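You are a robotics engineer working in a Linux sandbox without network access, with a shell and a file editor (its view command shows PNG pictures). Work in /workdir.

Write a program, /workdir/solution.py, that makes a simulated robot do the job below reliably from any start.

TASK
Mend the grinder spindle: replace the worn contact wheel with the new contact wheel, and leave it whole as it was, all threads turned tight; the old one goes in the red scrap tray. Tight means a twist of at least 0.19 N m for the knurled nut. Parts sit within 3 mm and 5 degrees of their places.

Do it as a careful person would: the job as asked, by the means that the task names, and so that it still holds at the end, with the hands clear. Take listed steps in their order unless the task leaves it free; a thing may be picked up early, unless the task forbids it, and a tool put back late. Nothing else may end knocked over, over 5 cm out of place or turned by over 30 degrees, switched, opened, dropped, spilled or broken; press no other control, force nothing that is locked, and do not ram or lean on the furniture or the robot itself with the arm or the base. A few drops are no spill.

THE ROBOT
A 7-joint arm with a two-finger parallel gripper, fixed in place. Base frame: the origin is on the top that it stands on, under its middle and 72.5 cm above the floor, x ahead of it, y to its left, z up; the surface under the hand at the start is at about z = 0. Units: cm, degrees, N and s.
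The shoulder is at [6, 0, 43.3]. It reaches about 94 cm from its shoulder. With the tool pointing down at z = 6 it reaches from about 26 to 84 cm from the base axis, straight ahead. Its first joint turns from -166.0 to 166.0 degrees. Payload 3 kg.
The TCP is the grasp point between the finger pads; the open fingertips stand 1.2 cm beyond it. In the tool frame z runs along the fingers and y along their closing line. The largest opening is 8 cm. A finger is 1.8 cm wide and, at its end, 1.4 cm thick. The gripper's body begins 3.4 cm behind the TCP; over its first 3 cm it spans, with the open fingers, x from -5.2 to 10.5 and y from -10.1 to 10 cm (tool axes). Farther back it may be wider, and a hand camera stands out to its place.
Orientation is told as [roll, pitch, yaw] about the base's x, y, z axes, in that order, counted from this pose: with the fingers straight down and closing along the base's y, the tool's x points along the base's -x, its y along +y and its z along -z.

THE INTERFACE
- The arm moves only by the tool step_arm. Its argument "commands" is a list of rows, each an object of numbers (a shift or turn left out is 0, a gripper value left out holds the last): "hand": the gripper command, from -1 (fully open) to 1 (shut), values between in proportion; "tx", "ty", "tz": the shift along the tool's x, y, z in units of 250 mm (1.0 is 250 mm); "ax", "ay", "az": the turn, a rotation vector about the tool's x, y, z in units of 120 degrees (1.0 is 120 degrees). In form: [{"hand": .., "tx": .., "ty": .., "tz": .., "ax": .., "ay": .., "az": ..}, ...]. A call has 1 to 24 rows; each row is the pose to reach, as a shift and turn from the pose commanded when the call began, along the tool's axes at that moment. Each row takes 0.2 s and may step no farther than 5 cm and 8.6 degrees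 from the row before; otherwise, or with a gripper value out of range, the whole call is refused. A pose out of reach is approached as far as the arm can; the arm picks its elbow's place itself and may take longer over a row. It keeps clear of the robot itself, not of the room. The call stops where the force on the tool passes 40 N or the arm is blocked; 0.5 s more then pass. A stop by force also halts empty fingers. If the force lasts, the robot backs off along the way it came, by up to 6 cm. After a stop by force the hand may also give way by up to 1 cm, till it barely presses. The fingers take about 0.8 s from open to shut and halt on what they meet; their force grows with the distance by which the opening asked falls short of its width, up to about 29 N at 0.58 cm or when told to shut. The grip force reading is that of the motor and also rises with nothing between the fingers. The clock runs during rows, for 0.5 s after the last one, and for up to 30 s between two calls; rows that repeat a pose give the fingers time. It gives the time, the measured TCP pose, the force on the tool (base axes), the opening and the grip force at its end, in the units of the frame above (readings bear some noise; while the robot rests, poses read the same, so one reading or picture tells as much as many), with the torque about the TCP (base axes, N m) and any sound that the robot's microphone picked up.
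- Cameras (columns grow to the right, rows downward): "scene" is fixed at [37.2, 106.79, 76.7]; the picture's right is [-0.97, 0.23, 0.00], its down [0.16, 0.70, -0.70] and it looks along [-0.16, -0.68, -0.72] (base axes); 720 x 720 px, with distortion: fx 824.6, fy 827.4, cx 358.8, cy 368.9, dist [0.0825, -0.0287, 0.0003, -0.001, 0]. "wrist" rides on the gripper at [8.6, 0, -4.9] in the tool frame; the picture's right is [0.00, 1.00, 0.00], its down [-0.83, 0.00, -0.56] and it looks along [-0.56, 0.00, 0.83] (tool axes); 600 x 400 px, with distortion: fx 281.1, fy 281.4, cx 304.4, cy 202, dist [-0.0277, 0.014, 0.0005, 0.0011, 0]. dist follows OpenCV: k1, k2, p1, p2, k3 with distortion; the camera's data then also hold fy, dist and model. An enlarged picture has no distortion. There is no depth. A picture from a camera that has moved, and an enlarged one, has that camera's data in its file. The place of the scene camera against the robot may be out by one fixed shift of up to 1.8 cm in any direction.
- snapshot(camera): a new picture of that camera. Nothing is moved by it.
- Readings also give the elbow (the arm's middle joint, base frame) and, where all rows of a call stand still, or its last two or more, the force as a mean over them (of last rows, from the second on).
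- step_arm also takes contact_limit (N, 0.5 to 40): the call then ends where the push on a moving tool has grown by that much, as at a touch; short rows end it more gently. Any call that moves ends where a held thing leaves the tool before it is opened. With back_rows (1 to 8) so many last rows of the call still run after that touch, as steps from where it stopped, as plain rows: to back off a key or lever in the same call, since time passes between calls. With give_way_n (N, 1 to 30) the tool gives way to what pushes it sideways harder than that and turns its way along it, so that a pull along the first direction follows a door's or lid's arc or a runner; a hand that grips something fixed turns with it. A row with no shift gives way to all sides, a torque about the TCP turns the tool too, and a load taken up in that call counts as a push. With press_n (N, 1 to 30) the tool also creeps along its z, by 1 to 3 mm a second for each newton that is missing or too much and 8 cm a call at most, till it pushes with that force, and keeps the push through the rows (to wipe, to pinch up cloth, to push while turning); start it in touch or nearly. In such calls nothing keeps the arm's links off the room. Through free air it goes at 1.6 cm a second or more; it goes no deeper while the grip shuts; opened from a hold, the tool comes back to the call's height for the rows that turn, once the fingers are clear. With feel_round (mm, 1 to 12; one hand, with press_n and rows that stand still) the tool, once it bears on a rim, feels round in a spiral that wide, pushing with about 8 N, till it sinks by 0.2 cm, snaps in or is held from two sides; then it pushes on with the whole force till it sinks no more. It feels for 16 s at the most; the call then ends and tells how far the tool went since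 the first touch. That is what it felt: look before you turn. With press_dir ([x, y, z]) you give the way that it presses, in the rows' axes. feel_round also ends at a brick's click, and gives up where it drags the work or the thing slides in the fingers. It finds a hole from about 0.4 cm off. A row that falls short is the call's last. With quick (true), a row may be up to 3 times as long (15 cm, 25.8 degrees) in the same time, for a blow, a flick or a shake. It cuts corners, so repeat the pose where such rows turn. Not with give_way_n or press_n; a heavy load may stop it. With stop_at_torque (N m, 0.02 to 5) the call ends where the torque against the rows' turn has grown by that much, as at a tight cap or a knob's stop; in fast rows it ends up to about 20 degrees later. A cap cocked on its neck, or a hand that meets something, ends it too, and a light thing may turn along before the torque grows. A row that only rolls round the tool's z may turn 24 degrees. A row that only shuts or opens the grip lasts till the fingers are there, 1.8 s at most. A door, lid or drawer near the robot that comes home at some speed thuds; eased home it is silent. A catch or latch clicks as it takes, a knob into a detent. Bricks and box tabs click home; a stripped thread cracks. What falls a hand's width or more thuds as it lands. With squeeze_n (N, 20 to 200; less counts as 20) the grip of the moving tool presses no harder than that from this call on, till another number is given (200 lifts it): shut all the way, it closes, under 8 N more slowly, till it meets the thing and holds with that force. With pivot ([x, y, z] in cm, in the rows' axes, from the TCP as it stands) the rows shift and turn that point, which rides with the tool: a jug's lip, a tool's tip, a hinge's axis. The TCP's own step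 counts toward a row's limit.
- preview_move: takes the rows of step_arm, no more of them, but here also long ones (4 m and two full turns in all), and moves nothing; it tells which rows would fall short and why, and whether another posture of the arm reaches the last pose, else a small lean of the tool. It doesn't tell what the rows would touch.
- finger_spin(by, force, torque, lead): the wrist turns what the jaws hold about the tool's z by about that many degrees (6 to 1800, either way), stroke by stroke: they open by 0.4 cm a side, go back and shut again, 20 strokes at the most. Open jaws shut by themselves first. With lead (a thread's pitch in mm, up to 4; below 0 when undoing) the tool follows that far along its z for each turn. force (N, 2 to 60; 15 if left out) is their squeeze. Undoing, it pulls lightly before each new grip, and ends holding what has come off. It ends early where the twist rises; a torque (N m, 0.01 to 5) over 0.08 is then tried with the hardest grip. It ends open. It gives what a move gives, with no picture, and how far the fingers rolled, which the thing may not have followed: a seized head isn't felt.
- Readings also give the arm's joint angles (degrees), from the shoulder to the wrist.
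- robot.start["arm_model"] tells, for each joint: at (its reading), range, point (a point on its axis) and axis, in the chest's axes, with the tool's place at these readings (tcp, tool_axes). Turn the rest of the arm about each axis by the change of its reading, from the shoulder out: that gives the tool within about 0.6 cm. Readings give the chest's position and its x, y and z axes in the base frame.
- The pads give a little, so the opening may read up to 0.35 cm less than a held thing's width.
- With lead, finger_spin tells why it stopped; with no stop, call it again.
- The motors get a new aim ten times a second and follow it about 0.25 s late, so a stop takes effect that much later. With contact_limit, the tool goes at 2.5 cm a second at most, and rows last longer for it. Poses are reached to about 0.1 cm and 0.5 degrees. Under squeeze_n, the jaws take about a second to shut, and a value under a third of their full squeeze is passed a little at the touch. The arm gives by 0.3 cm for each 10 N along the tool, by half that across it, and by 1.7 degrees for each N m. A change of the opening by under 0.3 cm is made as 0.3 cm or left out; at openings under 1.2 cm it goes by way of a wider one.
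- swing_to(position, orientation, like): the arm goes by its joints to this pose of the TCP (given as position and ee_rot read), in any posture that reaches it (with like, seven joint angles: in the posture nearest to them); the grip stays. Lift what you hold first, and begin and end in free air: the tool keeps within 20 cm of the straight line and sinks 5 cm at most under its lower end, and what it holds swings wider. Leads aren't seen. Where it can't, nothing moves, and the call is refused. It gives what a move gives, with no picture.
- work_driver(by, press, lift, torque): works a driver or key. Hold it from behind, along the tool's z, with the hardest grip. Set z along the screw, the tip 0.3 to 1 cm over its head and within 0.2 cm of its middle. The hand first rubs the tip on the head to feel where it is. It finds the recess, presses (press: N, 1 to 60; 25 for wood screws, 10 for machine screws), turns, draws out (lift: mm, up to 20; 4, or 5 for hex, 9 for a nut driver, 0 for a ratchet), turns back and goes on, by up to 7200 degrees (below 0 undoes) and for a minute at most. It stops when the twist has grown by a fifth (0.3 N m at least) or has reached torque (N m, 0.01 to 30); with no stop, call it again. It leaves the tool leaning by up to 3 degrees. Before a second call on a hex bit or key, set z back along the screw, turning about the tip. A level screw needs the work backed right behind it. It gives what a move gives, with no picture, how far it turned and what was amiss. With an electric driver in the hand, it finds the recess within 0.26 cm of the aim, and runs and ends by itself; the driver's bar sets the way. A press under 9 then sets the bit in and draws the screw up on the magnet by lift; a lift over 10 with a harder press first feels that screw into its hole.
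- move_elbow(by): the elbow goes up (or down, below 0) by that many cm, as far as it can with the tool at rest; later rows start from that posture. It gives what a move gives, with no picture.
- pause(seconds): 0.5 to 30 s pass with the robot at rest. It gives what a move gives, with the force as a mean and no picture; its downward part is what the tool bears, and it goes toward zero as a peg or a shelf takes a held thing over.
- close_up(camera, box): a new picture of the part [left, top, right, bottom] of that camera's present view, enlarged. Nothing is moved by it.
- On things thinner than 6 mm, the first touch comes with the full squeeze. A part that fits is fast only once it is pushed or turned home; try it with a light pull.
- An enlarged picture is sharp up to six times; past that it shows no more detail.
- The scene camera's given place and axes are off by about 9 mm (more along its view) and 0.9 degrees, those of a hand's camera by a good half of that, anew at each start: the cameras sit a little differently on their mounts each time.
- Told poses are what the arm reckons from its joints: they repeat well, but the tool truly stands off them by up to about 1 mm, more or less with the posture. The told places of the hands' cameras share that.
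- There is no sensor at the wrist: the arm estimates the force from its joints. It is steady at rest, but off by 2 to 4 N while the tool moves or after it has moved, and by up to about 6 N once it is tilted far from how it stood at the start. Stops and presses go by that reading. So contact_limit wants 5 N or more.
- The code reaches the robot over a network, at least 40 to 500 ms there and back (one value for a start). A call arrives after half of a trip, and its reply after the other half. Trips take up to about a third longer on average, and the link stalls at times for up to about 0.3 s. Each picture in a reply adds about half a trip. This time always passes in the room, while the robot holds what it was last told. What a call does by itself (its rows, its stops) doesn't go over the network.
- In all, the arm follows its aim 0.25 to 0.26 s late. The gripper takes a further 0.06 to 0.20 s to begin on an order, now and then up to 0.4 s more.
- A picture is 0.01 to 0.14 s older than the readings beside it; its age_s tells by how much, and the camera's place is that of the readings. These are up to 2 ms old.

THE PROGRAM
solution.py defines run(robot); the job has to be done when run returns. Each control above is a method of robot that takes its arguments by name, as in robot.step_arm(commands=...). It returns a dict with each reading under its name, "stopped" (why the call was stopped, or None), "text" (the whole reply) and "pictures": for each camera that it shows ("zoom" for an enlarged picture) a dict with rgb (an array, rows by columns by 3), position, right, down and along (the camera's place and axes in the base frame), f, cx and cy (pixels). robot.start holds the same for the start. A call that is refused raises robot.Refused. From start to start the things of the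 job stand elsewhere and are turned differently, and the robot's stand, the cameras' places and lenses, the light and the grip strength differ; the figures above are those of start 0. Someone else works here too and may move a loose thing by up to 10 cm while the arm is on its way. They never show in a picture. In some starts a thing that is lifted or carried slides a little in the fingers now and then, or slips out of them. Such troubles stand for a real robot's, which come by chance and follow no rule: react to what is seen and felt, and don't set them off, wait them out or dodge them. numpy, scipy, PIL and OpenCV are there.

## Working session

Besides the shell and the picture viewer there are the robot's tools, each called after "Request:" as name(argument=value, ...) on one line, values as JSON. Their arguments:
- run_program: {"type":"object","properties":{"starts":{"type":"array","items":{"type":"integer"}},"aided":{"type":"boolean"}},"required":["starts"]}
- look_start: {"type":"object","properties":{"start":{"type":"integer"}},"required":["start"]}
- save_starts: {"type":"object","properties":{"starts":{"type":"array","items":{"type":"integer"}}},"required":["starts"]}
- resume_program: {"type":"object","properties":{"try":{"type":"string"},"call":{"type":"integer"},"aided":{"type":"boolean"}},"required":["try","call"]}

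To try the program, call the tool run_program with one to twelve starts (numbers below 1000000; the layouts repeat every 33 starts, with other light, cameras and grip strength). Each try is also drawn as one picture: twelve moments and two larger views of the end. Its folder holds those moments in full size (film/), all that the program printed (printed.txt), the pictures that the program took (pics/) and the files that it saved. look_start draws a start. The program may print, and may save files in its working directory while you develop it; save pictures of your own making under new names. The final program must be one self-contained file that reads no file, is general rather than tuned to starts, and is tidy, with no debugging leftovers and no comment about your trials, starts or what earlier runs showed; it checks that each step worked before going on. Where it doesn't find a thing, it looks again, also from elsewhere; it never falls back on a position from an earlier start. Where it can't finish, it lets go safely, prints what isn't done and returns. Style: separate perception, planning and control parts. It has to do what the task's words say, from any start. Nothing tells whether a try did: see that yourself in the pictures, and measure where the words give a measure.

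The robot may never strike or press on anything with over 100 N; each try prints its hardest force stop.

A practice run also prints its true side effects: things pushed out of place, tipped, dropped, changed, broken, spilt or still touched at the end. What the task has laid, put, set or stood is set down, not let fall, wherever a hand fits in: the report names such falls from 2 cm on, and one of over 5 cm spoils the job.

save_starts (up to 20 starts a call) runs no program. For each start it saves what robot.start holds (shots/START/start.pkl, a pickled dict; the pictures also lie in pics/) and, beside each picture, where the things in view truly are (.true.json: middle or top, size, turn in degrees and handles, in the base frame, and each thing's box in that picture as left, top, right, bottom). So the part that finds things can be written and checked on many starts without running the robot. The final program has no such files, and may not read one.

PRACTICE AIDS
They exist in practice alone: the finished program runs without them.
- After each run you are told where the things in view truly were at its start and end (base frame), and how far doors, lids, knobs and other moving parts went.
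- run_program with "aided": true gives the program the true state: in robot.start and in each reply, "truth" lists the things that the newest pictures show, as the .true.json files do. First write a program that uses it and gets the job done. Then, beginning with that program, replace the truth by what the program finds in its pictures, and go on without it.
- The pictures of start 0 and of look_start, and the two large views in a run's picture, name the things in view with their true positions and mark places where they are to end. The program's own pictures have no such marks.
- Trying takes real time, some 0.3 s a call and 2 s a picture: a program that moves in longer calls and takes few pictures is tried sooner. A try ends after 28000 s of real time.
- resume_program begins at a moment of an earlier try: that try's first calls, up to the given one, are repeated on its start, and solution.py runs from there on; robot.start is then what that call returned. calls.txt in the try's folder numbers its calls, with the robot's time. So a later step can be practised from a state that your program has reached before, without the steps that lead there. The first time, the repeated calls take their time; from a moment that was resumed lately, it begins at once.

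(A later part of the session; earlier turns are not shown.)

```bash
cd /workdir && ls dev runs && cat dev/build.sh && cat dev/p0_head.py dev/p1_perception.py
```

```text
dev:
base.py
build.sh
hooks.py
mont.py
motion.py
p0_head.py
p1_perception.py
p2_planning.py
p3_control.py
p4_job.py
tools.py

runs:
002_start1
004_start1
005_start1
006_start1
007_start1
008_start1
009_start1
010_start1
011_start1
012_start1
013_start1
014_start1
#!/bin/bash
cd /workdir/dev; cat p0_head.py p1_perception.py p2_planning.py p3_control.py p4_job.py > ../solution.py
[ "$1" = final ] || cat hooks.py >> ../solution.py
[ -n "$2" ] && cat $2 >> ../solution.py
cd ..; python3 -c "import runpy; runpy.run_path('solution.py')"
"""Replace the contact wheel of the grinder spindle.

The cap, nut, sleeve and flange are taken off and parked on the bench, the worn wheel goes into the
scrap tray, the new wheel onto the shaft, and the rest goes back on in reverse order.  The shaft is
longer than the fingers, so the flange and the wheels are held with the hand leaning, which lets
the shaft pass between the gripper's body and its camera.

Units: cm, degrees, N; all places are in the robot's base frame, with the bench top at z = 0.
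"""
from dataclasses import dataclass

import cv2
import numpy as np
from scipy.optimize import least_squares
from scipy.spatial.transform import Rotation


class Trouble(Exception):
    """The job cannot be finished."""


class Setback(Trouble):
    """A step failed, and may be tried again."""


# ======================================================================================
# The parts and the hand
# ======================================================================================

@dataclass(frozen=True)
class Shape:
    """A body of revolution, with heights counted from its foot."""
    rings: tuple    # what it is made of: (inner radius, outer radius, bottom, top)
    edges: tuple    # its sharp circular edges: (radius, height)
    marks: tuple    # circles that show a colour (+1) or lack it (-1): (colour, radius, height, sign)

    @property
    def radius(self):
        return max(ring[1] for ring in self.rings)

    @property
    def height(self):
        return max(ring[3] for ring in self.rings)

    def raised(self, by):
        return Shape(tuple((a, b, low + by, high + by) for a, b, low, high in self.rings),
                     tuple((r, z + by) for r, z in self.edges),
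                     tuple((c, r, z + by, s) for c, r, z, s in self.marks))

    def __add__(self, other):
        return Shape(self.rings + other.rings, self.edges + other.edges, self.marks + other.marks)


def collar(colour, bore, radius, height):
    return Shape(((bore, radius, 0.0, height),),
                 ((radius, 0.0), (radius, height), (bore, height), (bore, 0.0)),
                 ((colour, 0.8 * radius, height, 1), (colour, 0.8 * radius, 0.1, 1),
                  (colour, radius + 0.6 * height + 0.3, height / 2, -1)))


def wheel(colour):
    return Shape(((1.025, 2.1, 0.0, 4.0), (2.1, 4.8, 0.0, 0.8), (4.8, 6.5, 0.0, 2.5)),
                 ((1.025, 4.0), (2.1, 4.0), (5.2, 2.5), (4.8, 2.5)),
                 ((colour, 5.5, 2.5, 1), (colour, 5.95, 2.5, 1), (colour, 4.4, 2.5, -1), (colour, 8.6, 1.5, -1)))


@dataclass(frozen=True)
class Part:
    name: str
    shape: Shape
    seat: float     # height of its foot on the spindle
    width: float    # diameter where it is gripped
    grip: float     # height of the TCP above its foot
    lean: float     # how far the hand leans to hold it


CAP_SHAPE = Shape(((0.0, 1.2, 0.0, 1.6), (0.0, 1.0, 1.6, 1.8), (0.0, 0.8, 1.8, 2.0)),
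                  ((1.2, 0.0), (1.2, 1.6), (0.8, 2.0)),
                  (("red", 0.7, 1.7, 1), ("red", 0.9, 0.2, 1), ("red", 2.6, 1.0, -1)))
CAP = Part("thread cap", CAP_SHAPE, 12.1, 2.4, 1.4, 0.0)
NUT = Part("knurled nut", collar("black", 0.64, 2.1, 1.6), 10.08, 4.2, 1.4, 0.0)
SLEEVE = Part("spacer sleeve", collar("brass", 1.025, 1.6, 1.4), 8.6, 3.2, 1.4, 0.0)
FLANGE = Part("clamp flange", collar("blue", 1.025, 2.6, 1.2), 7.4, 5.2, 1.62, 45.0)
WORN_WHEEL = Part("worn contact wheel", wheel("brown"), 3.4, 4.2, 3.3, 45.0)
NEW_WHEEL = Part("new contact wheel", wheel("orange"), 3.4, 4.2, 3.3, 45.0)

STACK = (WORN_WHEEL, FLANGE, SLEEVE, NUT, CAP)      # from the bottom up

STUD_TOP = 13.05
SHAFT = Shape(((0.0, 1.0, 0.0, 9.5), (0.0, 0.6, 9.5, 12.9)), ((0.5, STUD_TOP),), ())
THREAD_PITCH_MM = 1.75
THREAD_START = 11.15            # the nut's foot, where it meets its thread
NUT_TORQUE = 0.32               # N m asked for
NUT_TORQUE_LEAST = 0.23         # N m that will do where the fingers slip before that
TRAY = Shape(((0.0, 13.0, 0.0, 3.0),), (),
             (("red", 3.0, 0.4, 1), ("red", 7.0, 0.4, 1), ("red", 9.0, 2.9, 1), ("red", 15.5, 1.5, -1)))
TRAY_FLOOR = 0.4

SHOULDER = np.array([6.0, 0.0, 43.3])
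STAND_CORNERS = np.array([[-24.0, -13.0], [13.0, 21.0]])    # the plate that the robot stands on
STAND_TOP = 10.0
TOOL_DOWN = np.diag([-1.0, 1.0, -1.0])
CARRY_HEIGHT = 17.8             # of the TCP: whatever it holds clears the stud
LOOKOUT_HEIGHT = 34.0           # of the TCP: the hand clears all that stands on the bench


def spindle_with(parts):
    return sum((part.shape.raised(part.seat) for part in parts), SHAFT)


def tool_axes(yaw, lean):
    """The tool's axes with its camera side raised by `lean`; at yaw 0 the camera is on the -x side."""
    return (Rotation.from_euler("z", yaw, degrees=True).as_matrix() @ TOOL_DOWN
            @ Rotation.from_euler("y", lean, degrees=True).as_matrix())


def heading(yaw):
    return np.array([np.cos(np.radians(yaw)), np.sin(np.radians(yaw))])


def bearing(xy):
    """The direction in which a place lies from the arm's first joint."""
    return float(np.degrees(np.arctan2(xy[1] - SHOULDER[1], xy[0] - SHOULDER[0])))


def finger_boxes(opening, margin=0.0):
    """The corners of boxes that hold the fingers, in tool axes."""
    pieces = (((1.25 + margin, 0.0, 1.45), (-0.65 - margin, 0.0, 1.45)),
              ((-0.65, 0.9, 1.6), (-2.2, 1.5, 2.7)), ((-2.0, 0.8, 2.8), (-3.4, 0.8, 2.8)))
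    return [np.array([(x, side * (opening / 2 + y), z) for z, inner, outer in piece
                      for y in (inner - margin, outer + margin) for x in (-0.95 - margin, 0.95 + margin)])
            for piece in pieces for side in (-1, 1)]


# ======================================================================================
# Perception
# ======================================================================================

def tints(rgb):
    """Per pixel: log(red / green), log(blue / green) and log brightness."""
    logs = np.log(cv2.GaussianBlur(rgb.astype(np.float32), (0, 0), 1.0) + 4.0)
    return np.dstack([logs[..., 0] - logs[..., 1], logs[..., 2] - logs[..., 1], logs.mean(axis=2)])


def bench_tint(rgb):
    """The tint of the bench: the greenest of those that fill a good share of the picture."""
    pixels = tints(rgb).reshape(-1, 3)[::3]
    pixels = pixels[pixels[:, 2] > 3.3]
    counts, reds, blues = np.histogram2d(pixels[:, 0], pixels[:, 1], bins=80, range=[[-1.3, 0.7], [-1, 1]])
    counts = cv2.GaussianBlur(counts, (0, 0), 1.0)
    peaks = np.argwhere((counts == cv2.dilate(counts, np.ones((5, 5)))) & (counts > 0.12 * counts.max()))
    red, blue = min(((reds[i], blues[j]) for i, j in peaks), key=sum)
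    near = np.hypot(pixels[:, 0] - red - 0.0125, pixels[:, 1] - blue - 0.0125) < 0.05
    return np.median(pixels[near], axis=0)


def ramp(values, low, high):
    return np.clip((values - low) / (high - low), 0.0, 1.0)


# How surely a pixel has a colour, from its tint less that of the bench.
COLOURS = {
    "bench": lambda r, b, v: ramp(np.hypot(r, b), 0.13, 0.08) * ramp(v, -1.2, -0.9),
    "red": lambda r, b, v: ramp(r, 0.5, 0.7) * ramp(b, -0.3, -0.15),
    "orange": lambda r, b, v: ramp(r, 0.55, 0.7) * ramp(b, -0.1, -0.25),
    "brown": lambda r, b, v: ramp(r, 0.27, 0.37) * ramp(r, 0.8, 0.65) * ramp(b, 0.1, 0.03) * ramp(b, -0.45, -0.3),
    "blue": lambda r, b, v: ramp(b - r, 0.35, 0.55),
    "brass": lambda r, b, v: ramp(b, -0.2, -0.35) * ramp(r, 0.1, 0.2) * ramp(r, 0.75, 0.6),
    "black": lambda r, b, v: (np.maximum(ramp(v, 0.35, 0.15) * ramp(r + b, 0.1, 0.2), ramp(v, -0.8, -1.1))
                              * ramp(abs(r - b), 0.3, 0.2) * ramp(r, 0.45, 0.35)),
}


class View:
    """A picture and its camera.  `mount` is how the camera truly sits against its told place: a
    turn (radians) and a shift, in its own axes.  `cover` holds boxes, as corners, that hide things."""

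    def __init__(self, picture, bench, mount=np.zeros(6), cover=()):
        self.picture = picture
        self.rgb = cv2.GaussianBlur(picture["rgb"].astype(np.float32), (0, 0), 0.8)
        self.tint = tints(picture["rgb"]) - bench.astype(np.float32)
        self.cover = cover
        self.set_mount(mount)

    def set_mount(self, mount):
        self.origin, self.axes = self.place(mount)
        self.open = np.ones(self.rgb.shape[:2], np.float32)
        for corners in self.cover:
            cv2.fillConvexPoly(self.open, cv2.convexHull(self.project(corners).round().astype(np.int32)), 0.0)

    def place(self, mount):
        told = np.array([self.picture[k] for k in ("right", "down", "along")], float).T
        return self.picture["position"] + told @ mount[3:], told @ Rotation.from_rotvec(mount[:3]).as_matrix()

    def project(self, points, mount=None):
        origin, axes = (self.origin, self.axes) if mount is None else self.place(mount)
        local = (points - origin) @ axes
        depth = np.maximum(local[..., 2], 0.5)
        x, y = np.clip(local[..., 0] / depth, -3, 3), np.clip(local[..., 1] / depth, -3, 3)
        k1, k2, p1, p2, k3 = self.picture.get("dist", np.zeros(5))
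        r2 = np.minimum(x * x + y * y, 2.0)
        gain = 1 + r2 * (k1 + r2 * (k2 + r2 * k3))
        x, y = x * gain + 2 * p1 * x * y + p2 * (r2 + 2 * x * x), y * gain + p1 * (r2 + 2 * y * y) + 2 * p2 * x * y
        return np.stack([self.picture["cx"] + self.picture["f"] * x,
                         self.picture["cy"] + self.picture.get("fy", self.picture["f"]) * y], axis=-1)

    def colour(self, name):
        return COLOURS[name](*np.moveaxis(self.tint, 2, 0)).astype(np.float32)

    @staticmethod
    def sample(image, pixels):
        """The image at an array of pixels (rows by columns by 2); 0 outside it."""
        return cv2.remap(image, pixels.astype(np.float32), None, cv2.INTER_LINEAR, borderMode=cv2.BORDER_CONSTANT)


def circle(radius, height, count):
    angles = (np.arange(count) + 0.5) * 2 * np.pi / count
    return np.c_[radius * np.cos(angles), radius * np.sin(angles), np.full(count, height)]


def grid(centre, half, step):
    """The (x, y) of a square grid, rows by columns by 2."""
    offsets = np.arange(-int(half / step), int(half / step) + 1) * step
    return np.dstack(np.meshgrid(centre[0] + offsets, centre[1] + offsets))


def colour_scores(view, marks, feet):
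    """For each foot (x, y, z): how well the colours around it match the marks, from 0 to 1."""
    shown, lacking = [], []
    for colour, radius, height, sign in marks:
        pixels = view.project(feet[:, None] + circle(radius, height, 16))
        seen = view.sample(view.open, pixels)
        share = (view.sample(view.colour(colour), pixels) * seen).sum(axis=1) / np.maximum(seen.sum(axis=1), 9)
        (shown if sign > 0 else lacking).append(share)
    return np.mean(shown, axis=0) - (np.mean(lacking, axis=0) if lacking else 0.0)


def search(view, shape, centre, half, height=0.0):
    """The best place for the shape's colours within a square, standing at that height: (xy, score)."""
    places = grid(centre, half, max(0.3, half / 80))
    flat = places.reshape(-1, 2)
    scores = colour_scores(view, shape.marks, np.c_[flat, np.full(len(flat), height)])
    best = flat[cv2.GaussianBlur(scores.reshape(places.shape[:2]), (0, 0), 0.8).argmax()]
    flat = grid(best, 0.4 * shape.radius + 0.5, 0.1).reshape(-1, 2)
    scores = colour_scores(view, shape.marks, np.c_[flat, np.full(len(flat), height)])
    weights = np.maximum(scores - scores.max() + 0.06, 0.0)
    return weights @ flat / weights.sum(), float(scores.max())


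def posed(points, pose):
    """Points of a shape whose foot is at pose[:3] and which is tipped by the turn pose[3:5] (radians)."""
    return Rotation.from_rotvec([pose[3], pose[4], 0.0]).apply(points) + pose[:3]


def visible_edges(view, shape, pose):
    """Points on the shape's edges that the view shows, and their tangents, in the shape's axes."""
    points = np.vstack([circle(r, z, int(30 + 14 * r)) for r, z in shape.edges])
    eye = Rotation.from_rotvec([pose[3], pose[4], 0.0]).inv().apply(view.origin - pose[:3])
    rays = (eye - points) / np.linalg.norm(eye - points, axis=1, keepdims=True)
    along = points[:, None] + rays[:, None] * np.geomspace(0.08, 12.0, 70)[:, None]
    r, z = np.hypot(along[..., 0], along[..., 1]), along[..., 2]
    hidden = np.zeros(len(points), bool)
    for inner, outer, low, high in shape.rings:
        hidden |= ((r > inner + 0.01) & (r < outer - 0.01) & (z > low) & (z < high)).any(axis=1)
    hidden |= view.sample(view.open, view.project(posed(points, pose))[None])[0] < 0.99
    points = points[~hidden]
    return points, np.c_[-points[:, 1], points[:, 0], np.zeros(len(points))] / np.hypot(*points.T[:2])[:, None]


@dataclass
class Matches:
    """Edge points of a shape, with the picture's edges that lie nearest to them."""
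    view: View
    points: np.ndarray
    pixels: np.ndarray
    normals: np.ndarray     # across the edge, scaled so that a miss comes out in cm
    weights: np.ndarray

    def misses(self, pose, mount=None):
        return ((self.view.project(posed(self.points, pose), mount) - self.pixels) * self.normals).sum(axis=1)


def match_edges(view, shape, pose, reach):
    """Pair the shape's edges with the clearest edge of the picture within `reach` cm of each."""
    points, tangents = visible_edges(view, shape, pose)
    if len(points) < 20:
        return None
    world = posed(points, pose)
    pixels = view.project(world)
    along = view.project(posed(points + 0.01 * tangents, pose)) - pixels
    normals = along[:, ::-1] * [1, -1] / np.linalg.norm(along, axis=1, keepdims=True)
    scale = view.picture["f"] / np.maximum((world - view.origin) @ view.axes[:, 2], 1.0)
    span = max(3.0, reach * np.median(scale))
    steps = np.arange(-span - 1, span + 1.01, 0.5)
    across = pixels[:, None] + steps[:, None] * normals[:, None]
    sideways = normals[:, None, ::-1] * [1, -1]
    profile = sum(view.sample(view.rgb, across + k * sideways) for k in (-2, -1, 0, 1, 2)) / 5
    usable = cv2.erode(view.sample(view.open, across), np.ones((1, 7)))[:, 2:-2] > 0.99
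    strength = np.linalg.norm(profile[:, 4:] - profile[:, :-4], axis=2) * usable
    strength /= np.sqrt(profile.mean(axis=(1, 2)) + 20.0)[:, None]
    steps = steps[2:-2]
    peaks = np.pad((strength[:, 1:-1] >= strength[:, :-2]) & (strength[:, 1:-1] > strength[:, 2:]), ((0, 0), (1, 1)))
    best = (np.minimum(strength, 2.0) * peaks * np.exp(-(steps / span) ** 2)).argmax(axis=1)
    rows = np.arange(len(points))
    weights = ramp(strength[rows, best] * peaks[rows, best], 0.25, 1.2)
    return Matches(view, points, pixels + steps[best, None] * normals, normals / scale[:, None], weights)


def fit_shape(view, shape, pose, freedom, reach=0.4):
    """Move the shape along the rows of `freedom` (each a typical change of its pose) till its edges
    lie on those of the picture.  Gives the pose and the share of the edges that were then found."""
    start, freedom = np.asarray(pose, float), np.asarray(freedom, float)
    amounts = np.zeros(len(freedom))
    for span in (reach, reach, reach / 2, reach / 2, 0.1, 0.07):
        matches = match_edges(view, shape, start + amounts @ freedom, span)
        if matches is None:
            return start, 0.0
        amounts = least_squares(
            lambda a: np.r_[matches.weights * matches.misses(start + a @ freedom) / (span / 4), 0.5 * a],
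            amounts, loss="cauchy", max_nfev=12).x
    pose = start + amounts @ freedom
    return pose, float(np.mean((np.abs(matches.misses(pose)) < 0.045) * matches.weights))


UPRIGHT = np.eye(5)[:3] * 0.4       # the freedom of a thing that stands level


def calibrate(views, shape, poses):
    """From views of one fixed shape, and where each puts it: the camera's mount and the shape's foot."""
    def misses(x):
        return np.concatenate([m.weights * m.misses(np.r_[x[6:], 0, 0], x[:6]) / (span / 4) for m in matches]
                              + [x[:3] / 0.003, x[3:6] / 0.2, x[8:] / 0.01])

    x = np.r_[np.zeros(6), np.mean(poses, axis=0)[:2], 0.0]
    for span in (0.12, 0.25, 0.12, 0.07):
        matches = [m for m in (match_edges(v, shape, p, span) for v, p in zip(views, poses)) if m]
        x = least_squares(misses, x, loss="soft_l1", x_scale="jac", max_nfev=25).x
        poses = [np.r_[x[6:], 0, 0]] * len(views)
        for view in views:
            view.set_mount(x[:6])
    agreement = min(np.mean((np.abs(m.misses(poses[0])) < 0.08) * m.weights) for m in matches)
    return x[:6], x[6:], float(agreement)


def fit_held(view, part, tcp, yaw):
    """The pose of a part between the fingers, and how well it fits.  It may have slid or rocked."""
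    ahead, across = np.r_[heading(yaw), 0.0], np.r_[heading(yaw + 90), 0.0]
    freedom = np.array([[*ahead * 0.4, 0, 0], [*across * 0.1, 0, 0], [0, 0, 0.4, 0, 0],
                        [0, 0, 0, *across[:2] * 0.1], [0, 0, 0, *ahead[:2] * 0.005]])
    tries = sorted(((out, down, rock) for out in (0, -0.4, 0.4) for down in (0, 0.45, 0.9) for rock in (0, -0.25, 0.25)),
                   key=np.count_nonzero)
    best = (None, 0.0)
    for out, down, rock in tries:
        foot = tcp + Rotation.from_rotvec(across * rock).apply([0, 0, -part.grip - down]) + ahead * out
        fit = fit_shape(view, part.shape, [*foot, *across[:2] * rock], freedom, reach=0.3)
        best = max(best, fit, key=lambda f: f[1])
        if best[1] > 0.75:
            break
    return best


class Eyes:
    """Takes pictures and turns them into views."""

    def __init__(self, robot, arm):
        self.robot, self.arm = robot, arm
        self.mount = np.zeros(6)
        self.margin = 0.6           # around the fingers' outline, while the mount is not known
        self.bench = None
        told = robot.start["pictures"]["wrist"]
        self.lens = dict(told, position=arm.axes.T @ (told["position"] - arm.position),
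                         **{k: arm.axes.T @ told[k] for k in ("right", "down", "along")})

    def scene(self):
        picture = self.robot.snapshot(camera="scene")["pictures"]["scene"]
        return View(picture, bench_tint(picture["rgb"]))

    def wide(self):
        """The hand camera's whole picture.  The first one has to show a good deal of the bench."""
        picture = self.robot.snapshot(camera="wrist")["pictures"]["wrist"]
        if self.bench is None:
            self.bench = bench_tint(picture["rgb"])
        return self.hand_view(picture)

    def close(self, foot, shape, spare=0.8):
        """The hand camera's picture, enlarged around a shape that is expected at that place."""
        outline = np.vstack([circle(outer + spare, z, 16) for _, outer, low, high in shape.rings
                             for z in (low - spare, high + spare)]) + foot
        pixels = View(self.lens, self.bench, self.mount).project((outline - self.arm.position) @ self.arm.axes)
        size = np.array(self.lens["rgb"].shape[1::-1])
        low, high = np.clip(pixels.min(axis=0), 0, size), np.clip(pixels.max(axis=0), 0, size)
        half = size / 2 * np.clip(((high - low) / size).max(), 0.3, 1.0)
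        middle = np.clip((low + high) / 2, half, size - half)
        box = [int(v) for v in (*(middle - half), *(middle + half))]
        return self.hand_view(self.robot.close_up(camera="wrist", box=box)["pictures"]["zoom"])

    def hand_view(self, picture):
        cover = [self.arm.position + box @ self.arm.axes.T for box in finger_boxes(self.arm.opening, self.margin)]
        return View(picture, self.bench, self.mount, cover)
```

```bash
cd /workdir && cat dev/p2_planning.py dev/p3_control.py
```

```text
# ======================================================================================
# Planning
# ======================================================================================

def hand_points(opening):
    """Points on the outside of the hand and the wrist, in tool axes."""
    body = [(x, y, z) for x in (-2.2, 2.2) for y in np.linspace(-10.3, 10.3, 9) for z in (-3.4, -9.8)]
    box = [(-5.3, y, z) for y in (-1.7, 1.7) for z in (-4.4, -8.3)]
    camera = [(x, y, z) for x, z in ((9.5, -4.8), (11.0, -6.9), (7.6, -6.2)) for y in (-1.2, 1.2)]
    wrist = [circle(r, z, 12) for r, z in ((8.0, -12.0), (6.0, -17.0), (7.0, -22.0), (6.0, -28.0))]
    return np.vstack([*finger_boxes(opening), body, box, camera, *wrist])


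def from_stand(xy):
    """The level offsets of places from the nearest point of the robot's plate."""
    return xy - np.clip(xy, *STAND_CORNERS)


class Bench:
    """What stands on the bench.  Whatever was never seen as bare bench, and is no known thing,
    counts as a wall as high as a leaflet."""
    HALF = 70
    WALL_HEIGHT = 28.0

    def __init__(self, spindle):
        self.spindle = spindle
        self.cells = grid(spindle, self.HALF, 1.0)
        self.bare = np.zeros(self.cells.shape[:2], bool)
        self.low = np.linalg.norm(from_stand(self.cells), axis=2) < 2.0
        self.things = {}
        self.note("spindle", spindle, Shape(((0, 7.5, 0, 6.0), (0, 2.7, 0, 14.2)), (), ()))

    def note(self, name, xy, shape):
        self.things[name] = (np.array(xy, float), shape)
        self.low |= np.linalg.norm(self.cells - xy, axis=2) < shape.radius + 3.0

    def forget(self, name):
        self.things.pop(name, None)

    def add_view(self, view):
        pixels = view.project(np.dstack([self.cells, np.zeros(self.bare.shape)]))
        self.bare |= view.sample(view.colour("bench") * view.open, pixels) > 0.5

    def distance_map(self, free):
        free = cv2.medianBlur(free.astype(np.uint8), 3)
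        return cv2.distanceTransform(free, cv2.DIST_L2, 5) - cv2.distanceTransform(1 - free, cv2.DIST_L2, 5)

    def at(self, image, xy):
        index = np.clip(np.round(xy - self.cells[0, 0]).astype(int), 0, 2 * self.HALF)
        return image[index[..., 1], index[..., 0]]

    def clearance(self, points, ignore):
        """For each set of points (sets by points by 3): how near it comes to anything."""
        xy, z = points[..., :2], points[..., 2]
        gaps = [np.maximum(self.at(self.distance_map(self.bare | self.low), xy) - 1.0, z - self.WALL_HEIGHT),
                np.maximum(np.linalg.norm(from_stand(xy), axis=-1), z - STAND_TOP),
                np.linalg.norm(xy - SHOULDER[:2], axis=-1) - 9.0]
        for name, (middle, shape) in self.things.items():
            if name not in ignore:
                gaps += [np.maximum(np.linalg.norm(xy - middle, axis=-1) - radius, z - top)
                         for _, radius, _, top in shape.rings]
        return np.min(gaps, axis=0).min(axis=-1)

    def yaws(self, tcp, lean, opening, ignore):
        """The yaws at which the hand can come straight down to that place, the best first."""
        turns = np.arange(-80, 161, 10)
        axes = np.array([tool_axes(bearing(tcp) + turn, lean) for turn in turns])
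        room = self.clearance(tcp + hand_points(opening) @ axes.transpose(0, 2, 1), ignore)
        stretch = np.linalg.norm(tcp - 21.0 * axes[:, :, 2] - SHOULDER, axis=1)
        cost = 0.015 * np.abs(turns) + 2.0 * np.maximum(3.0 - room, 0) + 0.3 * np.maximum(stretch - 68.0, 0)
        return [bearing(tcp) + turns[k] for k in np.argsort(cost) if room[k] > 0.3]

    def parking_places(self, part, opening):
        """Bare places where the part can be left and fetched again, the best first."""
        places = self.cells[::2, ::2].reshape(-1, 2)
        reach = np.linalg.norm(places - SHOULDER[:2], axis=1)
        good = (self.at(self.distance_map(self.bare), places) > 8.0) & (reach > 32.0) & (reach < 62.0)
        for name, (middle, shape) in self.things.items():
            if name != part.name:
                good &= np.linalg.norm(places - middle, axis=1) > shape.radius + part.shape.radius + 5.0
        places = places[good]
        hands = np.array([[*xy, part.grip] + hand_points(opening) @ tool_axes(bearing(xy), part.lean).T
                          for xy in places]).reshape(len(places), -1, 3)
        cost = np.linalg.norm(places - self.spindle, axis=1) + 8.0 * np.maximum(2.5 - self.clearance(hands, [part.name]), 0)
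        return places[np.argsort(cost)]


def clear_of_stand(xy, radius):
    """The nearest place from which a disc can be lifted past the robot's plate."""
    offset = from_stand(xy)
    distance = np.linalg.norm(offset)
    if distance < 0.1:
        offset, distance = heading(bearing(xy)), 1.0
    return xy + offset / distance * max(radius + 1.5 - distance, 0.0)


# ======================================================================================
# Control
# ======================================================================================

class Arm:
    """Moves the tool to a place, a yaw and a lean.  The yaw is not wrapped, so that the wrist is
    always wound back the way it came."""
    ROWS_PER_CALL = 20

    def __init__(self, robot):
        self.robot = robot
        self.reading = robot.start
        self.shut = False
        self.anchor()

    @property
    def position(self):
        return np.array(self.reading["position"], float)

    @property
    def axes(self):
        return Rotation.from_euler("xyz", self.reading["ee_rot"], degrees=True).as_matrix() @ TOOL_DOWN

    @property
    def opening(self):
        return self.reading["gripper_width"]

    @property
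    def holding(self):
        return self.shut and self.opening > 0.5

    def anchor(self):
        """Take the measured pose for the commanded one."""
        self.aim, self.aim_axes = self.position, self.axes
        x, y, z = self.aim_axes.T
        wound = bearing(self.aim) - self.reading["joint angles"][6]
        self.yaw = wound + (np.degrees(np.arctan2(-y[0], y[1])) - wound + 180.0) % 360.0 - 180.0
        self.lean = float(np.degrees(np.arctan2(x[2], -z[2])))

    def rows(self, way):
        rows = []
        for *point, yaw, lean in way:
            shift = self.aim_axes.T @ (point - self.aim) / 25.0
            turn = Rotation.from_matrix(self.aim_axes.T @ tool_axes(yaw, lean)).as_rotvec(degrees=True) / 120.0
            rows.append(dict(zip(("tx", "ty", "tz", "ax", "ay", "az"), map(float, (*shift, *turn)))))
        return rows

    def move(self, point, yaw=None, lean=None, step=3.5, turn=7.5, touch=None):
        """Move in a straight line, by `step` cm and `turn` degrees a row at most.  With `touch` (N) the
        move ends at a push that strong.  Tells whether it went all the way."""
        begin = np.array([*self.aim, self.yaw, self.lean])
        change = np.array([*point, self.yaw if yaw is None else yaw, self.lean if lean is None else lean]) - begin
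        count = int(np.ceil(max(1, np.linalg.norm(change[:3]) / step, np.linalg.norm(change[3:]) / turn)))
        shares = np.ones(count) if touch or count == 1 else np.r_[0.5, np.ones(count - 1), 0.5, 0.2]
        way = begin + change * (np.cumsum(shares) / shares.sum())[:, None]
        guard = {"contact_limit": touch} if touch else {}
        for first in range(0, len(way), self.ROWS_PER_CALL):
            rows = way[first:first + self.ROWS_PER_CALL]
            self.reading = self.robot.step_arm(commands=self.rows(rows), **guard)
            if "row's line" in (self.reading["stopped"] or "") and change[:3].any():
                line = change[:3] / np.linalg.norm(change[:3])
                self.aim = self.aim + line * (line @ (self.position - self.aim))
                return False
            if self.reading["stopped"] or np.linalg.norm(self.position - rows[-1, :3]) > 1.0:
                self.anchor()
                return False
            self.aim, (self.yaw, self.lean) = rows[-1, :3], rows[-1, 3:]
            self.aim_axes = tool_axes(self.yaw, self.lean)
        return True

    def go(self, point, yaw=None, lean=None, **how):
        """A move that has to go all the way, and must not lose what is held."""
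        held = self.holding
        if not self.move(point, yaw, lean, **how):
            raise Setback(f"the arm did not get there ({self.reading['stopped'] or 'out of reach'})")
        if held and not self.holding:
            raise Setback("the part slipped out of the fingers")

    def settle(self, point, yaw, lean):
        """Go to a pose in free air, and take out what the arm is off by."""
        point = np.asarray(point, float)
        for _ in range(3):
            if np.linalg.norm(self.aim - point) > 0.005 or (yaw, lean) != (self.yaw, self.lean):
                self.go(point, yaw, lean, step=1.5)
            turned = Rotation.from_matrix(self.axes.T @ tool_axes(yaw, lean)).magnitude()
            if np.linalg.norm(self.position - point) < 0.06 and turned < np.radians(0.4):
                return
            self.anchor()
        self.go(point, yaw, lean, step=1.5)

    def rise(self, height=CARRY_HEIGHT, **how):
        if self.aim[2] < height - 0.1:
            self.go([*self.aim[:2], height], **how)

    def travel(self, point, yaw, lean):
        """Go up to carrying height, across, and down to the point."""
        speed = {"step": 2.5, "turn": 6.0} if self.holding else {}
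        if np.linalg.norm(self.aim[:2] - point[:2]) > 1.5 or abs(yaw - self.yaw) + abs(lean - self.lean) > 4.0:
            self.rise(max(CARRY_HEIGHT, point[2]), **speed)
            self.go([*point[:2], self.aim[2]], yaw, lean, **speed)
        if np.linalg.norm(self.aim - point) > 0.005:
            self.go(point, yaw, lean, **speed)
        self.settle(point, yaw, lean)

    def reaches(self, point, yaw, lean):
        above = np.array([*point[:2], max(CARRY_HEIGHT, point[2]), yaw, lean])
        begin = np.array([*self.aim[:2], max(CARRY_HEIGHT, self.aim[2]), self.yaw, self.lean])
        way = [*np.linspace(begin, above, 5), np.array([*point, yaw, lean])]
        return "fall short" not in self.robot.preview_move(commands=self.rows(way))["text"]

    def open(self, opening):
        if self.shut or abs(self.opening - opening) > 0.3:
            self.reading = self.robot.step_arm(commands=[{"hand": 1.0 - opening / 4.0}])
        self.shut = False

    def close(self):
        self.reading = self.robot.step_arm(commands=[{"hand": 1.0}])
        self.shut = True

    def spin(self, degrees, torque=None):
        """Turn what is between the fingers along the nut's thread.  Tells why it stopped early."""
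        limit = {"torque": torque} if torque else {}
        self.reading = self.robot.finger_spin(by=degrees, lead=float(np.sign(degrees) * THREAD_PITCH_MM), **limit)
        self.shut = self.reading["grip_force"] > 3.0
        self.anchor()
        return self.reading["stopped"] or ""
```

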